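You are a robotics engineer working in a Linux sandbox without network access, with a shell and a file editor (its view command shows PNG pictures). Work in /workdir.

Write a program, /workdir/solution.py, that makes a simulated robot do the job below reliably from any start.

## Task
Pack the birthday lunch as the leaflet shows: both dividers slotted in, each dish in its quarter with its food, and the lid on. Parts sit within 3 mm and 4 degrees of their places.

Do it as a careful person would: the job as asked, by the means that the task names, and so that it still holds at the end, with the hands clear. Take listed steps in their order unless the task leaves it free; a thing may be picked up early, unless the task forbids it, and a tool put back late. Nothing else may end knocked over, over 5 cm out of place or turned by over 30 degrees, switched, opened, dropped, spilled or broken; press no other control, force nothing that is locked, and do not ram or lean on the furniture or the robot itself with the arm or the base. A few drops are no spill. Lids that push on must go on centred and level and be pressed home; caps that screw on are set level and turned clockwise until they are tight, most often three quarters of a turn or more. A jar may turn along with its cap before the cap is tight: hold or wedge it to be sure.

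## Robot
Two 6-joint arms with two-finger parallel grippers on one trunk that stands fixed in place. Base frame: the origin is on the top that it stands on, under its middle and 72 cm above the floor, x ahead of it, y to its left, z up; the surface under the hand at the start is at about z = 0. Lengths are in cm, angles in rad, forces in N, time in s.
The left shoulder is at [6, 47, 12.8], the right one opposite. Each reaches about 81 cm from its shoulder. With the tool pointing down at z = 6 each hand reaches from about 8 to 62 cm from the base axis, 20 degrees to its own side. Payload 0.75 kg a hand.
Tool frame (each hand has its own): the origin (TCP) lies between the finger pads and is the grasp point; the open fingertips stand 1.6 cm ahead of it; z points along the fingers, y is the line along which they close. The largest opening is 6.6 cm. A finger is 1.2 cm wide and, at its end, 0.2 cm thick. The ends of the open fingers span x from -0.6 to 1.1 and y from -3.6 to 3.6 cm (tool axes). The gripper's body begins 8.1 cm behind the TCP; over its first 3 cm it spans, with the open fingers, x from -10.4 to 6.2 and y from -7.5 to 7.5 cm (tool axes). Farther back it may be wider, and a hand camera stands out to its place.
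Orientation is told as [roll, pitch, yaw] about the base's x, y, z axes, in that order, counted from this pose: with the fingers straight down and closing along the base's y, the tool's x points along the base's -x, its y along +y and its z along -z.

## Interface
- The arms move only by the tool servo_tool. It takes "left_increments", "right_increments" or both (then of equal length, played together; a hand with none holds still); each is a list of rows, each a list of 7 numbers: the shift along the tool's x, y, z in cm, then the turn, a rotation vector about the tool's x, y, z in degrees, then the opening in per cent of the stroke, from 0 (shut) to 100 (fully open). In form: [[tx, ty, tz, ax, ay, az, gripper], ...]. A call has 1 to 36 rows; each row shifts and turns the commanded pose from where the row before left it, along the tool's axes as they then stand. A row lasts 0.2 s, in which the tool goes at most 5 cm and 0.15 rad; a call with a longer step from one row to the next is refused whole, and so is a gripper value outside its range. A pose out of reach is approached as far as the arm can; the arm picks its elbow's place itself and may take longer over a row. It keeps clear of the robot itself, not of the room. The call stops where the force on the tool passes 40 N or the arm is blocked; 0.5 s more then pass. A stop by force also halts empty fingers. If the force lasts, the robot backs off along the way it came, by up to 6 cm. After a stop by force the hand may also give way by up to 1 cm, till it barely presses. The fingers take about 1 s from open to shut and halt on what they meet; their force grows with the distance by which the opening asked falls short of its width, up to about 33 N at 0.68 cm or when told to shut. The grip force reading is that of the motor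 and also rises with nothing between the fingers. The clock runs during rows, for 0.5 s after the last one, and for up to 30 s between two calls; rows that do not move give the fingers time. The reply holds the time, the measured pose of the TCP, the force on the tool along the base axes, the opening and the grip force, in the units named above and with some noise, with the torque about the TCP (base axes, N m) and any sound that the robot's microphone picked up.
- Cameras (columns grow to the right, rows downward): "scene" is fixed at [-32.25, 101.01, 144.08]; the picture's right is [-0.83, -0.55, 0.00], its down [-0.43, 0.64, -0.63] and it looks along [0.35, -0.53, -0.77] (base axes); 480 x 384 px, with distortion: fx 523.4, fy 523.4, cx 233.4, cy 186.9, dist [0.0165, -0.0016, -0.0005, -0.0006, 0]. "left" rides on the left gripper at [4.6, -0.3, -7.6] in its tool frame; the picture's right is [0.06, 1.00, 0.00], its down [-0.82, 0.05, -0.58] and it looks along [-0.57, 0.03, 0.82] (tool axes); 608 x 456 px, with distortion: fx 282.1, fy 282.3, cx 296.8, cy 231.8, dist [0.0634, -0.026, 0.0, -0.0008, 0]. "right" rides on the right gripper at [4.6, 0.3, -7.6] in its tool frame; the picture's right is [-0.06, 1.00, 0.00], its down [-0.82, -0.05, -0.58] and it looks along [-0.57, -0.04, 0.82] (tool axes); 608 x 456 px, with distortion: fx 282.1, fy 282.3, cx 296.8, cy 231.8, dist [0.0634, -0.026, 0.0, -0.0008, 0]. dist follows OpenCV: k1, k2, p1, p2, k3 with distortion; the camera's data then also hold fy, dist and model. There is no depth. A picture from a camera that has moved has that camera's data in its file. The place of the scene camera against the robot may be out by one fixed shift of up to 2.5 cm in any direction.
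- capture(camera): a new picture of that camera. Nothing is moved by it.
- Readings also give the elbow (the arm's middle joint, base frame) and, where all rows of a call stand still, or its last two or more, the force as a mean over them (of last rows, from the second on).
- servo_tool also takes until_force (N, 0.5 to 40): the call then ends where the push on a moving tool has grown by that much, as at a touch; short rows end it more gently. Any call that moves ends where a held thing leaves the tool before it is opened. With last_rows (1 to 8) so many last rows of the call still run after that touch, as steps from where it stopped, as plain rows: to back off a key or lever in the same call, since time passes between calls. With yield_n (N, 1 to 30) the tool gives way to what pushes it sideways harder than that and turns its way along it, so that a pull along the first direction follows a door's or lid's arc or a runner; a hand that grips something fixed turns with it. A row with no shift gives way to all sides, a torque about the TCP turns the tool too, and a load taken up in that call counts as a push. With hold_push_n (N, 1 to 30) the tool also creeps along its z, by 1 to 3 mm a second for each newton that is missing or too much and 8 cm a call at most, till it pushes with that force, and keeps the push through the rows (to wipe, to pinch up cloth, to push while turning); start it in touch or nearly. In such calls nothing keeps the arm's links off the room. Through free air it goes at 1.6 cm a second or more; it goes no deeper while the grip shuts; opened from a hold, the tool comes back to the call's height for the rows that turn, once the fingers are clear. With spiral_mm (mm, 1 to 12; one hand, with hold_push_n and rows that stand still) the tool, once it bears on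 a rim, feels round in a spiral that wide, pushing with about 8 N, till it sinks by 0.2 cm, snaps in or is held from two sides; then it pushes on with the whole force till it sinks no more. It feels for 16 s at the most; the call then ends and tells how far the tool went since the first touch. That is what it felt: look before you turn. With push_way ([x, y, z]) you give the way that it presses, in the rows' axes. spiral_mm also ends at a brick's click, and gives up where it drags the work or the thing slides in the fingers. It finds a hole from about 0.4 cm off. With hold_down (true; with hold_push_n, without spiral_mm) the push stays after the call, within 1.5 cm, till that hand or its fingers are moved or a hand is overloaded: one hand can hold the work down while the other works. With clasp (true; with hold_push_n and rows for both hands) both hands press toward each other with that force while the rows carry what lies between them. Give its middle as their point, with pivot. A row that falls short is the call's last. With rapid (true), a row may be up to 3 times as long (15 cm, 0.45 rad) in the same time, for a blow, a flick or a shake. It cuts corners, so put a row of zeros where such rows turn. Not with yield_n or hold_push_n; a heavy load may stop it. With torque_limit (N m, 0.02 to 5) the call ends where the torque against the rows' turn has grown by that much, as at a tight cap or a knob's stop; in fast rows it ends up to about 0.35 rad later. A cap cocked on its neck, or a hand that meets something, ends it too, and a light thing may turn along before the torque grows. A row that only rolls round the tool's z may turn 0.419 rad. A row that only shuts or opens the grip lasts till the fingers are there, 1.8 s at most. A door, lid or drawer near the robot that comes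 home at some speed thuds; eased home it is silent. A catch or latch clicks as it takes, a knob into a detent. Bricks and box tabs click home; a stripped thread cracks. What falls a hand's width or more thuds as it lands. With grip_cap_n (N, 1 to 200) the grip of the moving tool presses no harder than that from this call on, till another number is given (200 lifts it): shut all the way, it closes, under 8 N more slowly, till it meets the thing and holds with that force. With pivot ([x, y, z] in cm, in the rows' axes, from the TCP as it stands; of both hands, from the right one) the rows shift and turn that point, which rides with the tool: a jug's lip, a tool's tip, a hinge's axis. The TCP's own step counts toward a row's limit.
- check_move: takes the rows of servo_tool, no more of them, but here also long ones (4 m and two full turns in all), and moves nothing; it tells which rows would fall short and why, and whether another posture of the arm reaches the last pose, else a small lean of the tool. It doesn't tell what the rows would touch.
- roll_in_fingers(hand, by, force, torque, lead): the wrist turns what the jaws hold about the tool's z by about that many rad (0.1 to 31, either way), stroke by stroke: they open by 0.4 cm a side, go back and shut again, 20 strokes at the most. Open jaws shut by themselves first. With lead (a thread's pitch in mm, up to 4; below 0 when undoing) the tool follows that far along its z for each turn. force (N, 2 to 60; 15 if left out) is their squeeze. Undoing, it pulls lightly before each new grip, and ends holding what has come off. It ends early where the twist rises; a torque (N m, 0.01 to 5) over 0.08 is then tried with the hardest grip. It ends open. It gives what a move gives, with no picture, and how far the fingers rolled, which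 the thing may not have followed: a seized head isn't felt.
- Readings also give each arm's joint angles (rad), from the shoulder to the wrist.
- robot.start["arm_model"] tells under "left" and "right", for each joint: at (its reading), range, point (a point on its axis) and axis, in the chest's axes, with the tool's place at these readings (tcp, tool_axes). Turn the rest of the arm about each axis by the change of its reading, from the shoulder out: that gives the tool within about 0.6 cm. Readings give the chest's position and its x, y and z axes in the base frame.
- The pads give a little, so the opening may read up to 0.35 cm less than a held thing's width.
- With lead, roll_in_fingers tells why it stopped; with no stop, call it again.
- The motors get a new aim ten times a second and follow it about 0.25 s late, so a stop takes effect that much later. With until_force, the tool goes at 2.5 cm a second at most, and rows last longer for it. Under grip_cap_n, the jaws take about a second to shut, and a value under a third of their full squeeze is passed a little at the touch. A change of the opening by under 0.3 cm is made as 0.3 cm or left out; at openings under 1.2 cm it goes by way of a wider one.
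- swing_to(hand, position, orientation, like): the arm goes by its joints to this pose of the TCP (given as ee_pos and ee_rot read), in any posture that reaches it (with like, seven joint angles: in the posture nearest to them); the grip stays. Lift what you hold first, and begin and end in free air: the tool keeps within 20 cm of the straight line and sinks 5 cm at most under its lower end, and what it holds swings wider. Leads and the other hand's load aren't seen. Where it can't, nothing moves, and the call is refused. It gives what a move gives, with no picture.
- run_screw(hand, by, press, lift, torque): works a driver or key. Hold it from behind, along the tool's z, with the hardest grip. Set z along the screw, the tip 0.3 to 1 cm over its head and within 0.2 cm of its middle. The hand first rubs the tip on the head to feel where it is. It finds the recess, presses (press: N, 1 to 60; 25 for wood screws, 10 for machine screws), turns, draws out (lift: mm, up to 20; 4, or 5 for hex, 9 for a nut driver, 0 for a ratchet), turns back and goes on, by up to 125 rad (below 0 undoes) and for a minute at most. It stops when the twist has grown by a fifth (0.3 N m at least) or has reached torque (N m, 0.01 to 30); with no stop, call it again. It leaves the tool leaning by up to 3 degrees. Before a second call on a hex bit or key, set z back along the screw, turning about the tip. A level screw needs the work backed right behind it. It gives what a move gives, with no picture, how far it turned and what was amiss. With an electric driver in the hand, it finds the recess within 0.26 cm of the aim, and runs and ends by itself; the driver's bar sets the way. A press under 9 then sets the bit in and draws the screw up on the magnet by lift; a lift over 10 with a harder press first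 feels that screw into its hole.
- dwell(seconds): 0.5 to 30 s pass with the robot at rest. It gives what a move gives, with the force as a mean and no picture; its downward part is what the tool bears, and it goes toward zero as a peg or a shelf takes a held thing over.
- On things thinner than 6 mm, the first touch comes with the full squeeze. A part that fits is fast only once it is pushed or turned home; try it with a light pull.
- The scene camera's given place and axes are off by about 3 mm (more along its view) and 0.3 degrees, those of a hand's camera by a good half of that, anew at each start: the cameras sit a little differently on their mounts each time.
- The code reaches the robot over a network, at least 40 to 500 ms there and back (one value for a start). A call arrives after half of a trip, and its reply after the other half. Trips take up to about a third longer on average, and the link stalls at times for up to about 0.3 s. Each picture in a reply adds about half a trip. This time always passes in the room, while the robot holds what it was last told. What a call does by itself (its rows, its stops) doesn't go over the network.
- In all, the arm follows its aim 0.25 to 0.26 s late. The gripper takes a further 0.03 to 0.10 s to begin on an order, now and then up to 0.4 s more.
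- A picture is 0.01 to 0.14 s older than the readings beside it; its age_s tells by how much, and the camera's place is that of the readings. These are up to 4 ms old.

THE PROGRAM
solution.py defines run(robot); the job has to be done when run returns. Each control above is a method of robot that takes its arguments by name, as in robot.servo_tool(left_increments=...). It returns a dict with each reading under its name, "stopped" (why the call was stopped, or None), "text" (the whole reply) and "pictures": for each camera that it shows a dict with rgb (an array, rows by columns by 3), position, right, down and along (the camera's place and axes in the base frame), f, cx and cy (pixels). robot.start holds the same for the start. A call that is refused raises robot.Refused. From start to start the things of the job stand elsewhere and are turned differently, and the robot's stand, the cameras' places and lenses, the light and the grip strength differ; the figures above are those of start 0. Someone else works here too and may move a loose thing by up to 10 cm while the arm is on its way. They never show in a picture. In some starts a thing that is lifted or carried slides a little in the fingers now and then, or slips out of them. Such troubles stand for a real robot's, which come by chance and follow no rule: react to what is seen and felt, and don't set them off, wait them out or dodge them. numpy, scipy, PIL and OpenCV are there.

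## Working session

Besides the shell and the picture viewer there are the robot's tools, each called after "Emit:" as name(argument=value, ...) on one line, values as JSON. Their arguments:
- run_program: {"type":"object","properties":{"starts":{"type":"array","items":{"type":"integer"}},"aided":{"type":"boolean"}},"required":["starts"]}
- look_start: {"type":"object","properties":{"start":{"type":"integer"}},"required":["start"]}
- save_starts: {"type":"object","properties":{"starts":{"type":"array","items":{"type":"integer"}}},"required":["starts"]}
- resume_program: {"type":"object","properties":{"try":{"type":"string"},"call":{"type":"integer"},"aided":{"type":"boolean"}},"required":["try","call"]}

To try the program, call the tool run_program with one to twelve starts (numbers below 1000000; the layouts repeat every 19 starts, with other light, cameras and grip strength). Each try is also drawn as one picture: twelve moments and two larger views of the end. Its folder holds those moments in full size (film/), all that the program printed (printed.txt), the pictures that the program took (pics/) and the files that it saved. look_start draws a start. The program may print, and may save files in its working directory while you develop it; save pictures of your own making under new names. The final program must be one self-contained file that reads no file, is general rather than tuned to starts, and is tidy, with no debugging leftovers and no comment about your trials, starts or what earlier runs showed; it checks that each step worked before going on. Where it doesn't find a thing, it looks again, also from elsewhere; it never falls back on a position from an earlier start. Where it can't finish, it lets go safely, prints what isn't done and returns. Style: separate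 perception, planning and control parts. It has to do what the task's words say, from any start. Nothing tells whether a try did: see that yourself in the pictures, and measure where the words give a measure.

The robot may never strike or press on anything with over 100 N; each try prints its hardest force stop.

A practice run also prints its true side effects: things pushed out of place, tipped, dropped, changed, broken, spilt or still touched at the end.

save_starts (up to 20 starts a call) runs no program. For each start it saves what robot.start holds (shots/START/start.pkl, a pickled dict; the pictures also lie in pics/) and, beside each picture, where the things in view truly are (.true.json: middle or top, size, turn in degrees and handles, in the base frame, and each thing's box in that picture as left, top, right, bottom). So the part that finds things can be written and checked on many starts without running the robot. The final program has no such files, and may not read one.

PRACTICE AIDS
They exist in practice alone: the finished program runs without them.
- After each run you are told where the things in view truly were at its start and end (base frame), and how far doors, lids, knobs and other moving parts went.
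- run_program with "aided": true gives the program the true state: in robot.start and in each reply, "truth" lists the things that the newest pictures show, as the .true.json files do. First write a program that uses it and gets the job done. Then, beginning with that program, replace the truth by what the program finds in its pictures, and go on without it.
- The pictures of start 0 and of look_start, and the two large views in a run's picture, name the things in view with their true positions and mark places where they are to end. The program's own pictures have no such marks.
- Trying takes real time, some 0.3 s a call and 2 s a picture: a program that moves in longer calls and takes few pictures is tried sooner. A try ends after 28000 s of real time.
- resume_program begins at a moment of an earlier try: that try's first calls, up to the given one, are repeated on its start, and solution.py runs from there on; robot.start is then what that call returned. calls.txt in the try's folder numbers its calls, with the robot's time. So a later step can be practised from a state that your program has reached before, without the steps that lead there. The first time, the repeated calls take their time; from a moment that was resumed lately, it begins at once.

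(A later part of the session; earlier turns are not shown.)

Emit:
run_program(starts=[11], aided=true)

```text
start 11: the program crashed; ended at 344 s after 212 calls; force stops 1, the hardest at 52 N; side effects: none; picture: runs/006_start11/film.png
truly, at the start (base frame, cm): lacquer lunch case middle [27.5, 4.3, 2.8], turned -91.0 degrees; long divider middle [29.5, -15.0, 2.8], turned 0.0 degrees; short divider middle [29.5, -19.4, 2.8], turned 0.0 degrees; blue oblong dish middle [44.2, 40.3, 1.8], turned -102.0 degrees; green oblong dish middle [41.6, 28.1, 1.8], turned -102.0 degrees; white round dish middle [35.4, 38.1, 2.2], turned -102.0 degrees; pink round dish middle [32.8, 25.8, 2.2], turned -102.0 degrees; grilled salmon piece middle [25.5, 44.8, 1.8], turned -102.0 degrees; omelette slice middle [23.6, 36.0, 2.0], turned -102.0 degrees; omelette slice middle [14.6, 31.7, 1.2], turned -119.0 degrees; simmered pumpkin piece middle [32.0, 46.5, 2.3], turned -102.0 degrees; moulded rice middle [28.5, 32.6, 2.4], turned -102.0 degrees; lacquer lid middle [30.5, -33.5, 1.5], turned 0.0 degrees; birthday lunch leaflet middle [56.4, 3.5, 13.3], turned -91.0 degrees; divider stand middle [29.5, -17.2, 1.0], turned 0.0 degrees; cypress serving board middle [33.0, 34.5, 0.4], turned -102.0 degrees
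truly, at the end (base frame, cm): lacquer lunch case middle [28.5, -5.4, 2.8], turned -91.0 degrees; long divider middle [30.3, -18.7, 2.8], turned -1.0 degrees; short divider middle [30.2, -23.1, 2.8], turned -1.0 degrees; blue oblong dish middle [44.1, 40.2, 1.8], turned -102.0 degrees; green oblong dish middle [42.1, 30.3, 1.8], turned -102.0 degrees; white round dish middle [34.9, 38.3, 2.2], turned -96.0 degrees; pink round dish middle [32.8, 25.8, 2.2], turned -102.0 degrees; grilled salmon piece middle [25.5, 44.8, 1.8], turned -102.0 degrees; omelette slice middle [23.6, 36.0, 2.0], turned -102.0 degrees; omelette slice middle [14.6, 31.7, 1.2], turned -119.0 degrees; simmered pumpkin piece middle [32.0, 46.4, 2.3], turned -102.0 degrees; moulded rice middle [28.5, 32.5, 2.4], turned -102.0 degrees; lacquer lid middle [30.5, -34.3, 1.5], turned -1.0 degrees; divider stand middle [30.2, -21.0, 1.0], turned -1.0 degrees
0.93  0.2   0.06 -0.28] 0.0
green ob [ 0.26  1.21 -0.49  0.22 -0.11 -0.08] [ 0.14  0.03 -0.3   0.17  0.14 -0.19] 3.2
green ob [-1.07 -1.09 -1.79 -0.19  0.06  0.2 ] [-0.28 -0.27  0.83 -0.27 -0.03  0.15] 2.1
green ob [-0.22  0.33 -0.94  0.06  0.09  0.28] [-0.22  0.33 -0.94  0.06  0.09  0.28] 0.0
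green ob [0.02 0.33 0.3  0.31 0.02 0.26] [0.02 0.33 0.3  0.31 0.02 0.26] 0.0
green ob [ -34.43  -22.8    -2.87   -4.03   -2.88 -124.23] [ -36.51  -20.49    0.96   -4.7    -3.17 -124.11] 10.5
white ro [ -36.27  234.78   34.55    3.43   31.91 -117.51] [ -44.4   251.04   42.03    1.88   33.11 -116.51] 1.2
white ro [-26.21 210.79 -44.79 -23.75 -17.7  133.16] [-29.83 207.04 -45.39 -23.43 -15.17 132.88] 10.8
white ro [  52.84  220.88 -101.9    -1.73  -34.18  169.91] [  51.57  223.28 -105.23   -2.72  -33.53  169.99] 10.8
white ro [ 7.15  0.11  8.13 -1.08 -2.38  2.47] [ 2.96  2.03 -0.58 -0.35 -0.62  0.79] 10.5
white ro [  -5.11   -5.54   -5.43  -12.42   -3.28 -134.15] [  -1.87  -11.37  -10.55  -13.36   -7.94 -134.83] 10.7
pink rou [ -82.62 -110.45  -16.21   -8.92   40.55 -143.42] [ -74.16  -92.26   -4.95  -29.47   11.49 -142.94] 12.4
pink rou [-30.2  -86.94  16.3    8.4  -22.07 102.16] [-28.08 -91.2   13.86   8.99 -22.85 101.45] 10.4
pink rou [-37.35 -99.11  -7.39   7.46  -4.4  136.24] [ 115.01 -160.42 -139.17  -69.86 -102.24   73.01] 15.7
pink rou [  28.01 -138.79 -176.    -87.19    6.81  104.99] [  66.33   76.01 -404.16  160.97  -30.22  -40.  ] 22.8
Traceback (most recent call last):
  File "solution.py", line 638, in run
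    shot(a,name,T)
    ~~~~^^^^^^^^^^
  File "solution.py", line 630, in shot
    a.move(raised(a.tool,z-a.tool[2,3])); a.move(raised(T,z-T[2,3])); a.move(T)
                                          ~~~~~~^^^^^^^^^^^^^^^^^^^^
  File "solution.py", line 575, in move
    return self.follow(self.line(target, speed), rest, **options)
                       ~~~~~~~~~^^^^^^^^^^^^^^^
  File "solution.py", line 571, in line
    joints.append(self.kinematics.solve(nudged(start, step * k / count), joints[-1], self.true_pose))
                  ~~~~~~~~~~~~~~~~~~~~~^^^^^^^^^^^^^^^^^^^^^^^^^^^^^^^^^^^^^^^^^^^^^^^^^^^^^^^^^^^^^
  File "solution.py", line 417, in solve
    raise Trouble("a pose is out of reach")
<run_path>.Trouble: a pose is out of reach
```

```bash
cd /workdir && ls -la . src runs && cat build.sh && cat src/a_head.py src/b_job.py src/f_kin.py src/g_arm.py
```

```text
.:
total 136
drwxr-xr-x  8 agent agent  4096 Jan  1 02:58 .
drwxr-xr-x 22 root  root   4096 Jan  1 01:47 ..
-rwxr-xr-x  1 agent agent    98 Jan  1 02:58 build.sh
-rw-r--r--  1 agent agent  1592 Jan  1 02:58 dev_common.py
-rw-r--r--  1 agent agent  1556 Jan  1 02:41 devlib.py
-rw-r--r--  1 agent agent   959 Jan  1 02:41 e1.py
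-rw-r--r--  1 agent agent  1101 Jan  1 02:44 e2.py
-rw-r--r--  1 agent agent  1769 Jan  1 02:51 e3.py
-rw-r--r--  1 agent agent  1406 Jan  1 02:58 e4.py
-rw-r--r--  1 agent agent  2284 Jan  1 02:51 errm.py
-rw-r--r--  1 agent agent  2997 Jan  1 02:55 fingfit.py
-rw-r--r--  1 agent agent  1772 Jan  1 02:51 fric.py
-rw-r--r--  1 agent agent   744 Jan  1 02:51 kin_dev.py
-rw-r--r--  1 agent agent  2153 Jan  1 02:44 leaf.py
-rw-r--r--  1 agent agent   728 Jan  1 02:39 mont.py
drwxr-xr-x  2 agent agent  4096 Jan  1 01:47 pics
-rw-r--r--  1 agent agent  4371 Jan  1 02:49 pnp.py
drwxr-xr-x  9 agent agent  4096 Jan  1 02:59 runs
drwxr-xr-x 21 agent agent  4096 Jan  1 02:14 shots
-rw-r--r--  1 agent agent 29584 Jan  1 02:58 solution.py
-rw-r--r--  1 agent agent  1662 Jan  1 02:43 sr.py
drwxr-xr-x  2 agent agent  4096 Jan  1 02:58 src
drwxr-xr-x  3 agent agent  4096 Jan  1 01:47 start0
-rw-r--r--  1 agent agent  1924 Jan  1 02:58 t_cal.py
drwxr-xr-x  2 agent agent  4096 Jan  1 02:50 tmp
-rw-r--r--  1 agent agent  1434 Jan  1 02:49 tri.py

runs:
total 36
drwxr-xr-x 9 agent agent 4096 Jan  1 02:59 .
drwxr-xr-x 8 agent agent 4096 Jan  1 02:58 ..
drwxr-xr-x 4 agent agent 4096 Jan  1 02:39 002_start0
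drwxr-xr-x 4 agent agent 4096 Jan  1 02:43 003_start1
drwxr-xr-x 4 agent agent 4096 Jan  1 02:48 004_start11
drwxr-xr-x 4 agent agent 4096 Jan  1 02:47 004_start16
drwxr-xr-x 4 agent agent 4096 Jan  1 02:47 004_start5
drwxr-xr-x 4 agent agent 4096 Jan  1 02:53 005_start11
drwxr-xr-x 4 agent agent 4096 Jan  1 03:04 006_start11

src:
total 44
drwxr-xr-x 2 agent agent 4096 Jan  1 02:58 .
drwxr-xr-x 8 agent agent 4096 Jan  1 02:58 ..
-rw-r--r-- 1 agent agent 2492 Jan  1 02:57 a_head.py
-rw-r--r-- 1 agent agent   71 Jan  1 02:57 b_job.py
-rw-r--r-- 1 agent agent 7776 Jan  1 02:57 c_view.py
-rw-r--r-- 1 agent agent 5136 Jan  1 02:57 d_calib.py
-rw-r--r-- 1 agent agent 2986 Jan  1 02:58 f_kin.py
-rw-r--r-- 1 agent agent 8125 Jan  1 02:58 g_arm.py
#!/bin/bash
# usage: build.sh [extra files...]
cd /workdir; cat src/[a-y]_*.py "$@" > solution.py
"""Packs the birthday lunch as its leaflet shows.

The parts of this file, in order: geometry, the job, perception, planning, control.
Lengths are in cm and angles in rad; a pose is a 4 x 4 matrix in the base frame.
"""
import itertools
from dataclasses import dataclass, field

import cv2
import numpy as np
from scipy.ndimage import gaussian_filter1d, map_coordinates, maximum_filter1d
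from scipy.spatial.transform import Rotation

DEG = np.pi / 180
UP = np.array([0.0, 0.0, 1.0])


class Trouble(Exception):
    """A step did not go as planned."""


# =====================================================================================
# Geometry
# =====================================================================================

def turn(vector):
    """Rotation matrix of a rotation vector."""
    return cv2.Rodrigues(np.asarray(vector, float))[0]


def turn_vector(matrix):
    return Rotation.from_matrix(matrix).as_rotvec()


def pose(position=(0, 0, 0), rotation=None):
    out = np.eye(4)
    out[:3, 3] = position
    if rotation is not None:
        out[:3, :3] = rotation
    return out


def flat_pose(x, y, z, yaw=0.0):
    return pose((x, y, z), turn(yaw * UP))


def inverse(a):
    return pose(-a[:3, :3].T @ a[:3, 3], a[:3, :3].T)


def apply(a, points):
    return np.asarray(points) @ a[:3, :3].T + a[:3, 3]


def shifted(a, shift):
    return pose(a[:3, 3] + shift, a[:3, :3])


def raised(a, height):
    return shifted(a, height * UP)


def nudged(a, step):
    """Pose a, shifted by step[:3] and turned about its own origin by step[3:]."""
    return pose(a[:3, 3] + step[:3], turn(step[3:]) @ a[:3, :3])


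def step_between(a, b):
    """The step that nudges pose a into pose b."""
    return np.r_[b[:3, 3] - a[:3, 3], turn_vector(b[:3, :3] @ a[:3, :3].T)]


def yaw_of(a):
    return np.arctan2(a[1, 0], a[0, 0])


def tilt_of(a):
    return np.arccos(np.clip(a[2, 2], -1, 1))


def wrap(angle, period=2 * np.pi):
    return (angle + period / 2) % period - period / 2


def length(vector):
    return np.linalg.norm(vector, axis=-1)


def unit(vector):
    return vector / np.maximum(length(vector), 1e-9)[..., None]


def heading(angle):
    return np.array([np.cos(angle), np.sin(angle), 0.0])


FINGERS_DOWN = np.diag([-1.0, 1.0, -1.0])


def hand_axes(yaw, pitch=0.0, roll=0.0):
    """Tool axes: fingers down, rolled, pitched about the closing line, then yawed."""
    return turn(yaw * UP) @ turn((0, pitch, 0)) @ turn((roll, 0, 0)) @ FINGERS_DOWN


CASE_OUTER = (12.0, 9.8)
CASE_INNER = (11.42, 9.22)
CASE_HEIGHT = 5.5

class Kinematics:
    """The six joints of one arm, as the robot describes them."""

    def __init__(self, model, chest):
        self.used = [i for i, axis in enumerate(model["axis"]) if any(axis)]
        self.at = np.array(model["at"])[self.used]
        self.limits = np.array(model["range"])[self.used]
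        self.axes = unit(np.array(model["axis"])[self.used])
        self.points = np.array(model["point"])[self.used] + chest
        axes = Rotation.from_matrix(np.array(model["tool_axes"]).T).as_matrix()
        self.tool = pose(np.array(model["tcp"]) + chest, axes)
        self.shoulder = self.points[1]
        self.wrist_back = length(self.tool[:3, 3] - self.points[4])
        self.span = length(self.points[2] - self.points[1]) + length(self.points[4] - self.points[2])

    def chain(self, q):
        """The tool's pose, and the joints' axes and points."""
        link, axes, points = np.eye(4), np.zeros((6, 3)), np.zeros((6, 3))
        for j in range(6):
            axes[j], points[j] = link[:3, :3] @ self.axes[j], apply(link, self.points[j])
            spin = turn(self.axes[j] * (q[j] - self.at[j]))
            link = link @ pose(self.points[j] - spin @ self.points[j], spin)
        return link @ self.tool, axes, points

    def forward(self, q):
        return self.chain(q)[0]

    def jacobian(self, q):
        tool, axes, points = self.chain(q)
        return np.vstack([np.cross(axes, tool[:3, 3] - points).T, axes.T])

    def weight_torques(self, q):
        """Rough torques (N m) of the arm's own weight about its joints."""
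        tool, axes, points = self.chain(q)
        masses = np.array([0, 0.8, 0.32, 0.41, 0, 0.8])
        middles = (points + np.vstack([points[1:], tool[:3, 3]])) / 2
        levers = [masses[j:] @ (middles[j:] - points[j]) for j in range(6)]
        return (np.cross(levers, -0.0981 * UP) * axes).sum(1)

    def solve(self, target, q, forward=None):
        """Joint angles near q that bring the tool to the target."""
        forward, q = forward or self.forward, np.array(q, float)
        for _ in range(30):
            error = step_between(forward(q), target)
            if length(error[:3]) < 2e-3 and length(error[3:]) < 5e-5:
                return q
            change = np.linalg.lstsq(self.jacobian(q), error, rcond=1e-5)[0]
            q += change * min(1, 0.4 / np.abs(change).max())
        raise Trouble("a pose is out of reach")

    def refine(self, q, tool):
        """Read joint angles, made finer by the tool's read pose."""
        weights = np.array([100, 100, 100, 2000, 2000, 2000])
        jacobian = self.jacobian(q) * weights[:, None]
        error = step_between(self.forward(q), tool) * weights
        return q + np.linalg.solve(jacobian.T @ jacobian + 100 ** 2 * np.eye(6), jacobian.T @ error)

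    def stretch(self, target):
        """How far the wrist is from the shoulder at this pose."""
        return length(target[:3, 3] - self.wrist_back * target[:3, 2] - self.shoulder)


# =====================================================================================
# Control
# =====================================================================================

FULL_OPENING = 6.6


def read_pose(reading, hand):
    axes = Rotation.from_euler("xyz", reading[f"{hand}_ee_rot"]).as_matrix() @ FINGERS_DOWN
    return pose(reading[f"{hand}_ee_pos"], axes)


def picture_pose(picture):
    axes = np.c_[picture["right"], picture["down"], picture["along"]]
    return pose(picture["position"], Rotation.from_matrix(axes).as_matrix())


class Arm:
    """Moves one hand to true poses, making up for the joints' friction, and takes its pictures."""

    # By how much a joint's aim has to lead it, going down and going up, at a usual load.
    LEADS = np.array([[-1.5, -20, -6, -4, -4.5, -2], [1.5, 7, 5, 4, 4.5, 2]]) * 1e-3
    # Steps smaller than these are not worth trying: the joints stick and slip by more.
    SMALLEST = np.array([0.4, 0.6, 0.8, 5, 5, 3]) * 1e-3

    def __init__(self, robot, hand, calibration):
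        self.robot, self.hand, self.calibration = robot, hand, calibration
        self.kinematics = calibration.kinematics[hand]
        self.q = self.kinematics.at
        self.take(robot.start)
        self.aim, self.lead = self.kinematics.forward(self.q), np.zeros(6)
        self.leads = self.LEADS.copy()
        self.opening = 100.0
        self.given_mount = self.mount = None
        self.last_view_q = self.q

    # ---- readings

    def take(self, reading):
        self.reading = reading
        angles = np.array(reading[f"{self.hand}_joint angles"])[self.kinematics.used]
        self.q = self.kinematics.refine(angles, read_pose(reading, self.hand))

    @property
    def tool(self):
        return self.true_pose(self.q)

    def true_pose(self, q):
        return self.calibration.tool(self.hand, q)

    @property
    def width(self):
        return self.reading[f"{self.hand}_grip_width"]

    @property
    def force(self):
        return np.array(self.reading[f"{self.hand}_ft_force"])

    def look(self):
        picture = self.robot.capture(camera=self.hand)["pictures"][self.hand]
        if self.given_mount is None:
            self.given_mount = self.mount = inverse(read_pose(self.reading, self.hand)) @ picture_pose(picture)
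        self.q = self.kinematics.refine(self.q, picture_pose(picture) @ inverse(self.given_mount))
        self.calibration.arm_moved(self.hand, np.abs(self.q - self.last_view_q).max())
        self.last_view_q = self.q
        return View(picture, self.tool, self.mount, self.width)

    # ---- moves

    def load(self, q):
        """How the friction at q compares with that at a usual load."""
        usual = np.array([0, 6.5, 3.0, 0, 0, 0])
        return np.where(usual > 0, (1 + np.abs(self.kinematics.weight_torques(q))) / (1 + usual), 1)

    def lead_for(self, q, way):
        """The lead of each joint that is to go one way (+1 or -1); those at 0 keep theirs."""
        return np.where(way == 0, self.lead, np.where(way > 0, self.leads[1], self.leads[0]) * self.load(q))

    def send(self, aims, **options):
        """Plays commanded poses. Returns why the robot stopped, or None."""
        rows, starts = [], []
        for aim in aims:
            step = inverse(self.aim) @ aim
            shift, spin = step[:3, 3], turn_vector(step[:3, :3])
            count = int(max(length(shift) / 4.9, length(spin) / 0.145)) + 1
            for k in range(count):
                starts.append(self.aim @ pose(shift * k / count, turn(spin * k / count)))
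                rows.append([*(turn(-spin * k / count) @ shift / count), *(spin / count / DEG), self.opening])
            self.aim = aim
        for first in range(0, len(rows), 36):
            chunk = [[float(value) for value in row] for row in rows[first:first + 36]]
            self.take(self.robot.servo_tool(**{f"{self.hand}_increments": chunk}, **options))
            stopped = self.reading["stopped"]
            if stopped:
                self.aim = self.aim_after_stop(stopped, starts[first:], chunk)
                self.lead = self.kinematics.refine(self.q, self.aim) - self.q
                return stopped
        return None

    def aim_after_stop(self, reason, starts, rows):
        measured = read_pose(self.reading, self.hand)
        if "row's line" not in reason:
            return measured
        index = int(reason.split("row ")[1].split()[0].rstrip(":")) - 1
        shift, spin = np.array(rows[index][:3]), np.array(rows[index][3:6]) * DEG
        share = apply(inverse(starts[index]), measured[:3, 3]) @ shift / max(shift @ shift, 1e-9)
        return starts[index] @ pose(shift * share, turn(spin * np.clip(share, 0, 1)))

    def synchronise(self):
        """Makes the commanded pose known exactly. The hand has to be in free air."""
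        angles = Rotation.from_matrix(self.aim[:3, :3] @ FINGERS_DOWN).as_euler("xyz")
        self.take(self.robot.swing_to(hand=self.hand, position=self.aim[:3, 3].tolist(),
                                      orientation=angles.tolist()))

    def follow(self, joints, rest=0, **options):
        """Goes through joint angles, one row each."""
        aims, anchor, way = [], self.q.copy(), np.zeros(6)
        for q in joints:
            moving = np.abs(q - anchor) > np.maximum(self.SMALLEST, 2e-3)
            way[moving], anchor[moving] = np.sign(q - anchor)[moving], q[moving]
            self.lead = self.lead_for(q, way)
            aims.append(self.kinematics.forward(q + self.lead))
        before = self.q
        stopped = self.send(aims + aims[-1:] * rest, **options)
        if not stopped:
            self.learn(joints[-1], way * (np.abs(joints[-1] - before) > 0.01), 0.4)
        return stopped

    def learn(self, wanted, way, gain):
        short = np.clip(wanted - self.q, -0.012, 0.012) / self.load(self.q)
        for row, sign in enumerate((-1, 1)):
            self.leads[row] += np.where(way == sign, gain * short, 0)
        self.leads = np.clip(self.leads, self.LEADS - 0.02, self.LEADS + 0.02)

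    def line(self, target, speed):
        """Joint angles along a straight line to the target, speed cm a row."""
        start, joints = self.tool, [self.q]
        step = step_between(start, target)
        count = int(max(length(step[:3]) / speed, length(step[3:]) / 0.12)) + 1
        for k in range(1, count + 1):
            joints.append(self.kinematics.solve(nudged(start, step * k / count), joints[-1], self.true_pose))
        return joints[1:]

    def move(self, target, speed=3.0, rest=0, **options):
        return self.follow(self.line(target, speed), rest, **options)

    def settle(self, target, tolerance=0.06, angle=0.6 * DEG, tries=10):
        """Corrects the pose in small steps till it is within the tolerance. Returns what is left."""
        for _ in range(tries):
            error = step_between(self.tool, target)
            if length(error[:2]) < tolerance and abs(error[2]) < 1.6 * tolerance and length(error[3:]) < angle:
                break
            jacobian = self.kinematics.jacobian(self.q)
            change = np.linalg.lstsq(jacobian, error, rcond=1e-4)[0]
            change[3:] *= np.abs(change[3:]) > np.minimum(self.SMALLEST[3:], angle / 2)
            change[:3] = np.linalg.lstsq(jacobian[:3, :3], error[:3] - jacobian[:3, 3:] @ change[3:], rcond=1e-3)[0]
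            change[:3] *= np.abs(change[:3]) > self.SMALLEST[:3]
            wanted, way = self.q + change, np.sign(change)
            resting = self.kinematics.refine(self.q + self.lead, self.aim) - self.q
            self.lead = np.where(way == 0, resting, self.lead_for(wanted, way))
            if self.send([self.kinematics.forward(wanted + self.lead)]):
                break
            self.learn(wanted, way, 0.6)
        return step_between(self.tool, target)

    def grip(self, width, force=None, rows=2):
        """Sets the opening; with a force, that caps the squeeze from now on."""
        self.opening = float(np.clip(100 * width / FULL_OPENING, 0, 100))
        self.send([self.aim] * rows, **({"grip_cap_n": force} if force else {}))
```

```bash
cd /workdir && cat src/c_view.py src/d_calib.py
```

```text
# =====================================================================================
# Perception
# =====================================================================================

# One finger in the tool frame, with the jaws shut: its two convex pieces, and three
# straight edges by which the camera's mount is measured.
FINGERTIP = 1.6
FINGER_PIECES = (
    np.array([[.85, 0, 1.65], [-.2, 0, 1.6], [.85, .32, 1.65], [2.1, .5, -4.1], [2.05, 2.6, -4.1],
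              [-2.7, .7, -5.5], [-2.7, 2.8, -5.5]]),
    np.array([[2.1, .5, -4.1], [2.1, 2.75, -4.1], [2.7, .55, -4.7], [2.7, 2.75, -4.7], [2.9, .6, -5.4],
              [2.9, 2.8, -5.4], [2.1, .7, -6.2], [2.1, 2.8, -6.2], [-2.7, .7, -5.5], [-2.7, 2.8, -5.5]]))
FINGER_EDGES = (((-.359, .066, 1.0), (-1.771, .449, -3.0), 30),
                ((.946, .548, 1.0), (1.658, 1.905, -2.4), 30),
                ((.2, .004, 1.601), (.7, .02, 1.64), 6))


def on_finger(points, side, width):
    return (np.asarray(points) + (0, width / 2, 0)) * (1, side, 1)


class View:
    """A hand camera's picture, with the tool's pose and the opening when it was taken."""

    def __init__(self, picture, tool, mount, width):
        self.rgb = np.asarray(picture["rgb"], np.float32)
        self.focal = np.array([picture["f"], picture.get("fy", picture["f"])])
        self.centre = np.array([picture["cx"], picture["cy"]])
        self.dist = np.asarray(picture.get("dist", np.zeros(5)), float)
        self.tool, self.mount, self.width = tool, mount, width
        self.hidden = self.finger_mask()

    @property
    def camera(self):
        return self.tool @ self.mount

    @property
    def eye(self):
        return self.camera[:3, 3]

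    def lens(self, points):
        """Pixels of points that are given in the camera's frame."""
        xy = points[..., :2] / np.maximum(points[..., 2:], 0.05)
        x, y = xy[..., 0], xy[..., 1]
        k1, k2, p1, p2, k3 = self.dist
        r2 = np.minimum(x * x + y * y, 2.2)
        gain = 1 + r2 * (k1 + r2 * (k2 + r2 * k3))
        bent = np.stack([x * gain + 2 * p1 * x * y + p2 * (r2 + 2 * x * x),
                         y * gain + p1 * (r2 + 2 * y * y) + 2 * p2 * x * y], -1)
        return bent * self.focal + self.centre

    def project(self, points):
        return self.lens(apply(inverse(self.camera), points))

    def on_level(self, pixels, z):
        """Where the rays through the pixels meet the level z."""
        matrix = np.array([[self.focal[0], 0, self.centre[0]], [0, self.focal[1], self.centre[1]], [0, 0, 1]])
        xy = cv2.undistortPoints(np.asarray(pixels, float).reshape(-1, 1, 2), matrix, self.dist)[:, 0]
        rays = np.c_[xy, np.ones(len(xy))] @ self.camera[:3, :3].T
        return self.eye + rays * ((z - self.eye[2]) / np.minimum(rays[:, 2], -0.02))[:, None]

    def hull_mask(self, points):
        """The pixels that the convex hull of some points covers."""
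        mask = np.zeros(self.rgb.shape[:2], np.uint8)
        pixels = np.clip(self.project(points), -2e4, 2e4)
        cv2.fillConvexPoly(mask, cv2.convexHull(np.round(pixels).astype(np.int32)), 1)
        return mask

    def finger_mask(self):
        mask = np.zeros(self.rgb.shape[:2], np.uint8)
        for side, piece in itertools.product((1, -1), FINGER_PIECES):
            mask |= self.hull_mask(apply(self.tool, on_finger(piece, side, self.width)))
        return cv2.dilate(mask, np.ones((5, 5), np.uint8))

    def sample(self, image, pixels):
        return map_coordinates(image, [pixels[..., 1], pixels[..., 0]], order=1, mode="nearest")

    def sees(self, pixels, hidden=None):
        hidden = self.hidden if hidden is None else hidden
        return map_coordinates(hidden, [pixels[..., 1], pixels[..., 0]], order=0, cval=1) == 0


STEP_PX = 0.5


def search_lines(pixels, normals, reach):
    """Offsets along the normals, and the pixels that lie at them."""
    offsets = np.arange(-reach - 3, reach + 3.01, STEP_PX)
    return offsets, pixels[:, None] + offsets[None, :, None] * normals[:, None]


def slope(profiles):
    return gaussian_filter1d(profiles, 1.6, order=1, axis=1, mode="nearest") / STEP_PX


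def best_peaks(offsets, strength, merit, seen):
    """On each line, the place and the merit of the best peak of strength."""
    peak = np.zeros(strength.shape, bool)
    peak[:, 4:-4] = ((strength[:, 1:-1] >= strength[:, :-2]) & (strength[:, 1:-1] > strength[:, 2:]))[:, 3:-3]
    merit = np.where(peak & (maximum_filter1d((~seen).astype(np.uint8), 7, axis=1) == 0), merit, 0)
    rows, k = np.arange(len(merit)), np.clip(merit.argmax(1), 1, len(offsets) - 2)
    a, b, c = strength[rows, k - 1], strength[rows, k], strength[rows, k + 1]
    fine = np.clip(0.5 * (a - c) / np.minimum(a - 2 * b + c, -1e-9), -1, 1)
    return offsets[k] + STEP_PX * fine, merit[rows, k]


def image_normals(view, points, tangents, outward):
    """Pixels of edge points, and the picture's unit normals there that point outward."""
    pixels = view.project(points)
    along = view.project(points + 0.01 * tangents) - pixels
    normals = unit(np.c_[along[:, 1], -along[:, 0]])
    side = ((view.project(points + 0.01 * outward) - pixels) * normals).sum(1)
    return pixels, normals * np.where(side < 0, -1, 1)[:, None]


def edge_jacobian(view, points, normals, origin):
    """Shift of edge points along their normals (px) for a step of the body about origin."""
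    pixels = view.project(points)
    by_shift = np.stack([((view.project(points + 1e-3 * axis) - pixels) * normals).sum(1) / 1e-3
                         for axis in np.eye(3)], 1)
    return np.hstack([by_shift, np.cross(points - origin, by_shift)])


def robust(residuals, scale):
    return 1 / (1 + (residuals / scale) ** 2) ** 2


def measure_mount(views):
    """The camera's true pose in the tool frame, from the fingers' edges in some pictures."""
    given, step = views[0].mount, np.zeros(6)
    prior = np.diag([1 / 0.25 ** 2] * 3 + [1 / 0.002 ** 2] * 3)
    ends = [(np.linspace(a, b, n), np.tile(np.subtract(b, a), (n, 1))) for a, b, n in FINGER_EDGES]
    points, tangents = (np.vstack(part) for part in zip(*ends))
    for reach in (24, 14, 8, 4, 3, 3):
        found = []
        for view, side in itertools.product(views, (1, -1)):
            view.mount = inverse(nudged(pose(), step)) @ given
            world = apply(view.tool, on_finger(points, side, view.width))
            outward = world - apply(view.tool, on_finger([.3, .3, -1], side, view.width))
            along = (tangents * (1, side, 1)) @ view.tool[:3, :3].T
            pixels, normals = image_normals(view, world, along, outward)
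            offsets, lines = search_lines(pixels, normals, reach)
            profiles = view.sample(view.rgb.mean(2), lines)
            rise = slope(profiles)
            dark_so_far = np.roll(np.maximum.accumulate(profiles, axis=1), 5, axis=1) < 100
            inside = view.sees(lines, np.zeros_like(view.hidden))
            offset, merit = best_peaks(offsets, rise, rise * dark_so_far, inside)
            jacobian = edge_jacobian(view, world, normals, view.tool[:3, 3])
            jacobian = jacobian @ np.kron(np.eye(2), view.tool[:3, :3])
            found.append(np.c_[jacobian, offset][merit > 8])
        found = np.vstack(found)
        jacobian, offset, change = found[:, :6], found[:, 6], np.zeros(6)
        for scale in np.geomspace(reach, max(reach / 6, 0.7), 8):
            weights = robust(offset - jacobian @ change, scale)
            weighted = jacobian.T * weights
            change = np.linalg.solve(weighted @ jacobian + prior, weighted @ offset - prior @ step)
        step += change
    if weights.sum() < 40:
        raise Trouble("the fingers are not plain in the hand's pictures")
    return inverse(nudged(pose(), step)) @ given


class Calibration:
    """A Kalman filter for the errors of both arms' readings, together with the case's pose.

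    An arm's errors are: joint offsets, joint sag under its weight, a shift of its base, a
    step at its tool, and a remainder that holds only near its present posture.
    """

    SPREAD = np.r_[[0.02] * 3, [0.045] * 3, [0.002, 0.005, 0.005, 0.005], [0.1] * 3,
                   [0.12] * 3, [0.003] * 3, [0.04] * 3, [0.0022] * 3]
    SIZE = len(SPREAD)
    CASE = slice(2 * SIZE, 2 * SIZE + 3)

    def __init__(self, kinematics):
        self.kinematics = kinematics
        self.part = {hand: slice(i * self.SIZE, (i + 1) * self.SIZE) for i, hand in enumerate(kinematics)}
        self.state = np.zeros(2 * self.SIZE + 3)
        self.spread = np.diag(np.r_[self.SPREAD, self.SPREAD, 1, 1, 1] ** 2)

    @property
    def case(self):
        x, y, yaw = self.state[self.CASE]
        return flat_pose(x, y, 0, yaw)

    def tool(self, hand, q):
        """The true pose of a tool whose joints read q."""
        arm, errors = self.kinematics[hand], self.state[self.part[hand]]
        sag = np.r_[0, errors[6:10], 0] * arm.weight_torques(q)
        tool = shifted(arm.forward(q + errors[:6] + sag), errors[10:13])
        return nudged(tool @ nudged(pose(), errors[13:19]), errors[19:25])

    def sensitivity(self, hand, q):
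        """The tool's step for a change of the state."""
        arm = self.kinematics[hand]
        joints = arm.jacobian(q + self.state[self.part[hand]][:6])
        own_axes = np.kron(np.eye(2), self.tool(hand, q)[:3, :3])
        out = np.zeros((6, len(self.state)))
        out[:, self.part[hand]] = np.hstack(
            [joints, (joints * arm.weight_torques(q))[:, 1:5], np.eye(6)[:, :3], own_axes, np.eye(6)])
        return out

    def arm_moved(self, hand, joint_travel):
        local = np.arange(len(self.state))[self.part[hand]][-6:]
        keep = np.ones(len(self.state))
        keep[local] = 0.97 * np.exp(-joint_travel / 0.8)
        self.state *= keep
        self.spread *= np.outer(keep, keep)
        self.spread[local, local] += (1 - keep[local] ** 2) * self.SPREAD[-6:] ** 2

    def loosen_case(self, shift, spin, guess=None):
        """Allows for the case having moved."""
        self.spread[self.CASE, self.CASE] += np.diag([shift, shift, spin]) ** 2
        if guess is not None:
            self.state[self.CASE] = guess[0, 3], guess[1, 3], yaw_of(guess)

    def fit_rim(self, hand, q, view, reaches):
        """Updates the filter from the case's rim. Returns the share of the rim in view that
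        was found, the number of points that were, and how surprising they were."""
        start, prior = self.state.copy(), np.linalg.inv(self.spread)
        for reach in reaches:
            view.tool = self.tool(hand, q)
            points, normals, offset, found, seen = rim_edges(view, self.case, reach)
            points, normals, offset = points[found], normals[found], offset[found]
            jacobian = -edge_jacobian(view, points, normals, view.tool[:3, 3]) @ self.sensitivity(hand, q)
            jacobian[:, self.CASE] = edge_jacobian(view, points, normals, self.case[:3, 3])[:, [0, 1, 5]]
            change, noise = np.zeros(len(start)), max(1.2, reach / 4)
            for scale in np.geomspace(reach, max(reach / 5, 0.9), 8):
                weighted = jacobian.T * robust(offset - jacobian @ change, scale) / noise ** 2
                information = weighted @ jacobian + prior
                change = np.linalg.solve(information, weighted @ offset - prior @ (self.state - start))
            self.state += change
        self.spread = np.linalg.inv(information)
        view.tool = self.tool(hand, q)
        good = np.sum(np.abs(offset - jacobian @ change) < 0.9)
        return good / max(seen.sum(), 1), good, (self.state - start) @ prior @ (self.state - start)


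def rim_edges(view, case, reach):
    """Searches for the inner edge of the case's rim, where red meets black."""
    points, outward = [], []
    for axis, side in itertools.product((0, 1), (1, -1)):
        count = int(5 * CASE_INNER[1 - axis])
        edge = np.tile([0, 0, CASE_HEIGHT], (count, 1))
        edge[:, axis] = side * CASE_INNER[axis]
        edge[:, 1 - axis] = np.linspace(-1, 1, count) * (CASE_INNER[1 - axis] - 0.4)
        points.append(edge)
        outward.append(np.tile(side * np.eye(3)[axis], (count, 1)))
    points, outward = apply(case, np.vstack(points)), np.vstack(outward) @ case[:3, :3].T
    pixels, normals = image_normals(view, points, np.cross(UP, outward), outward)
    offsets, lines = search_lines(pixels, normals, reach)
    red, green = view.sample(view.rgb[..., 0], lines), view.sample(view.rgb[..., 1], lines)
    fall = -slope(red - green)
    purity = (red - green) / (red + 25)
    merit = (np.roll(purity, 5, axis=1) - np.roll(purity, -5, axis=1)) * (np.roll(purity, -5, axis=1) < 0.3)
    offset, merit = best_peaks(offsets, fall, merit * np.sqrt(np.maximum(fall, 0)), view.sees(lines))
    seen = view.sees(pixels + 4 * normals) & view.sees(pixels - 4 * normals)
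    return points, normals, offset, merit > 0.35, seen
```

```bash
cd /workdir && cat dev_common.py e4.py mont.py && cat runs/006_start11/printed.txt | head -120 && ls runs/006_start11
```

```text
import pickle
np.set_printoptions(precision=2,suppress=True,linewidth=200)
LOG=[]
def truth_pose(t): return flat_pose(t['centre'][0],t['centre'][1],t['foot_top_z'][0],t['yaw']*DEG)
def keep(view,tag,**k): LOG.append(dict(tag=tag,rgb=view.rgb.astype(np.uint8),f=view.focal,c=view.centre,dist=view.dist,tool=view.tool.copy(),mount=view.mount.copy(),width=view.width,**k))
def aim_camera(arm,point,dist,yaw,pitch,ray=(-.35,0,.94)):
    R=hand_axes(yaw*DEG,pitch*DEG); cam=np.array(point)-dist*R@unit(np.array(ray)); return pose(cam-R@arm.mount[:3,3],R)
def setup(robot,hands=('left','right')):
    st=robot.start; kin={h:Kinematics(st['arm_model'][h],np.array(st['chest position'])) for h in ('left','right')}; cal=Calibration(kin)
    tr={}
    for t in st['truth']: tr[t['name']+('2' if t['name'] in tr else '')]=t
    C=truth_pose(tr['lacquer lunch case']); cal.loosen_case(0,0,C); cal.spread[cal.CASE,cal.CASE]=np.diag([.05,.05,.005])**2
    arms={h:Arm(robot,h,cal) for h in kin}
    for h,sg in (('left',1),('right',-1)):
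        a=arms[h]; a.synchronise(); a.move(pose((25,35*sg,22),hand_axes(0)),rest=2); v=a.look(); a.mount=measure_mount([v])
    for h in hands:
        a=arms[h]; sg=1 if h=='left' else -1
        for i,(yaw,pitch,d) in enumerate(((-20*sg,10,20),(-70*sg,0,20),(0,15,16))):
            T=aim_camera(a,C[:3,3]+[0,0,5.5],d,yaw,pitch)
            while a.kinematics.stretch(T)>57.5: T=shifted(T,[-.3,sg*1,0])
            a.move(T,rest=1); v=a.look(); print(h,cal.fit_rim(h,a.q,v,(45,30,18,10,5,3)))
        a.move(pose((25,35*sg,22),hand_axes(0)))
    return arms,cal,tr
def run(robot):
    arms,cal,tr=setup(robot); a=arms['left']; rng=np.random.default_rng(0)
    def shot(a,name,T):
        if a.kinematics.stretch(T)>58: return
        z=max(T[2,3],a.tool[2,3],11)
        a.move(raised(a.tool,z-a.tool[2,3])); a.move(raised(T,z-T[2,3])); a.move(T)
        e0=step_between(a.tool,T); t0=a.reading['time']; e=a.settle(T); print(name[:8],e0*[10,10,10,57,57,57],e*[10,10,10,57,57,57],'%.1f'%(a.reading['time']-t0))
        keep(a.look(),name)
    for name in ('blue oblong dish','green oblong dish','white round dish','pink round dish','grilled salmon piece','omelette slice','simmered pumpkin piece','moulded rice'):
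        t=tr[name]
        for yaw,pitch,d in ((-12,0,15),(-102,0,14),(-57,20,13),(-140,-20,15),(40,-15,15)):
            if 'oblong' in name and yaw in(-12,-57,40): pitch=min(pitch,0)
            T=aim_camera(a,t['centre'],d,yaw,pitch,(-.42,0,.9)); T[2,3]=max(T[2,3],6.2)
            shot(a,name,T)
    print(a.leads*1e3)
    a.move(raised(a.tool,8)); a.move(pose((25,35,22),hand_axes(0))); a=arms['right']
    for name in ('long divider','short divider','lacquer lid'):
        t=tr[name]
        for yaw,pitch,d in ((0,20,22),(90,0,17),(-90,0,17),(50,0,18),(-90,-20,20)):
            T=aim_camera(a,t['centre'],d,yaw,pitch,(-.42,0,.9)); T[2,3]=max(T[2,3],8)
            shot(a,name,T)
    print(a.leads*1e3)
    pickle.dump((tr,LOG),open('log.pkl','wb'))
import sys
from PIL import Image, ImageDraw
def mont(files,out,cols=3,scale=1.0,rot=True):
    ims=[]
    for f in files:
        im=Image.open(f).convert('RGB')
        if rot and 'scene' not in f and 'film' not in f: im=im.rotate(180)
        im=im.resize((int(im.width*scale),int(im.height*scale)),Image.LANCZOS)
        ImageDraw.Draw(im).text((3,3),f.split('/')[-1],fill=(255,255,0))
        ims.append(im)
    w=max(i.width for i in ims);h=max(i.height for i in ims)
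    W=Image.new('RGB',(w*min(cols,len(ims)),h*((len(ims)+cols-1)//cols)))
    for i,im in enumerate(ims): W.paste(im,((i%cols)*w,(i//cols)*h))
    W.save(out)
if __name__=='__main__':
    mont(sys.argv[4:],sys.argv[1],int(sys.argv[2]),float(sys.argv[3]))
left (np.float64(1.008849557522124), np.int64(114), np.float64(2.7725738514970057))
left (np.float64(1.0), np.int64(112), np.float64(0.3220341427457263))
left (np.float64(1.0), np.int64(85), np.float64(0.3731223233804702))
right (np.float64(1.0217391304347827), np.int64(141), np.float64(2.0633991465788806))
right (np.float64(1.007936507936508), np.int64(127), np.float64(0.7789752060664684))
right (np.float64(1.03125), np.int64(66), np.float64(1.697987623643942))
blue obl [ 0.5  -1.24  1.47 -0.18 -0.12  0.41] [-0.49  0.27 -0.13 -0.02  0.08 -0.05] 5.3
blue obl [-1.34 -0.33 -0.77 -0.19 -0.02  0.34] [-0.44  0.3   0.55 -0.05  0.06  0.23] 1.0
blue obl [ 0.08  1.07 -0.65  0.09  0.43 -0.21] [-0.21  0.35  1.46  0.05 -0.19 -0.37] 10.6
blue obl [-0.34 -0.63 -0.79  0.19  0.1   0.05] [ 0.15  0.08 -0.59  0.08  0.25 -0.29] 3.1
blue obl [ 0.19  0.2  -0.93  0.2   0.06 -0.28] [ 0.19  0.2  -0.93  0.2   0.06 -0.28] 0.0
green ob [ 0.26  1.21 -0.49  0.22 -0.11 -0.08] [ 0.14  0.03 -0.3   0.17  0.14 -0.19] 3.2
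green ob [-1.07 -1.09 -1.79 -0.19  0.06  0.2 ] [-0.28 -0.27  0.83 -0.27 -0.03  0.15] 2.1
green ob [-0.22  0.33 -0.94  0.06  0.09  0.28] [-0.22  0.33 -0.94  0.06  0.09  0.28] 0.0
green ob [0.02 0.33 0.3  0.31 0.02 0.26] [0.02 0.33 0.3  0.31 0.02 0.26] 0.0
green ob [ -34.43  -22.8    -2.87   -4.03   -2.88 -124.23] [ -36.51  -20.49    0.96   -4.7    -3.17 -124.11] 10.5
white ro [ -36.27  234.78   34.55    3.43   31.91 -117.51] [ -44.4   251.04   42.03    1.88   33.11 -116.51] 1.2
white ro [-26.21 210.79 -44.79 -23.75 -17.7  133.16] [-29.83 207.04 -45.39 -23.43 -15.17 132.88] 10.8
white ro [  52.84  220.88 -101.9    -1.73  -34.18  169.91] [  51.57  223.28 -105.23   -2.72  -33.53  169.99] 10.8
white ro [ 7.15  0.11  8.13 -1.08 -2.38  2.47] [ 2.96  2.03 -0.58 -0.35 -0.62  0.79] 10.5
white ro [  -5.11   -5.54   -5.43  -12.42   -3.28 -134.15] [  -1.87  -11.37  -10.55  -13.36   -7.94 -134.83] 10.7
pink rou [ -82.62 -110.45  -16.21   -8.92   40.55 -143.42] [ -74.16  -92.26   -4.95  -29.47   11.49 -142.94] 12.4
pink rou [-30.2  -86.94  16.3    8.4  -22.07 102.16] [-28.08 -91.2   13.86   8.99 -22.85 101.45] 10.4
pink rou [-37.35 -99.11  -7.39   7.46  -4.4  136.24] [ 115.01 -160.42 -139.17  -69.86 -102.24   73.01] 15.7
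pink rou [  28.01 -138.79 -176.    -87.19    6.81  104.99] [  66.33   76.01 -404.16  160.97  -30.22  -40.  ] 22.8
Traceback (most recent call last):
  File "solution.py", line 638, in run
    shot(a,name,T)
    ~~~~^^^^^^^^^^
  File "solution.py", line 630, in shot
    a.move(raised(a.tool,z-a.tool[2,3])); a.move(raised(T,z-T[2,3])); a.move(T)
                                          ~~~~~~^^^^^^^^^^^^^^^^^^^^
  File "solution.py", line 575, in move
    return self.follow(self.line(target, speed), rest, **options)
                       ~~~~~~~~~^^^^^^^^^^^^^^^
  File "solution.py", line 571, in line
    joints.append(self.kinematics.solve(nudged(start, step * k / count), joints[-1], self.true_pose))
                  ~~~~~~~~~~~~~~~~~~~~~^^^^^^^^^^^^^^^^^^^^^^^^^^^^^^^^^^^^^^^^^^^^^^^^^^^^^^^^^^^^^
  File "solution.py", line 417, in solve
    raise Trouble("a pose is out of reach")
<run_path>.Trouble: a pose is out of reach
calls.txt
film
film.png
pics
printed.txt
solution.py
```

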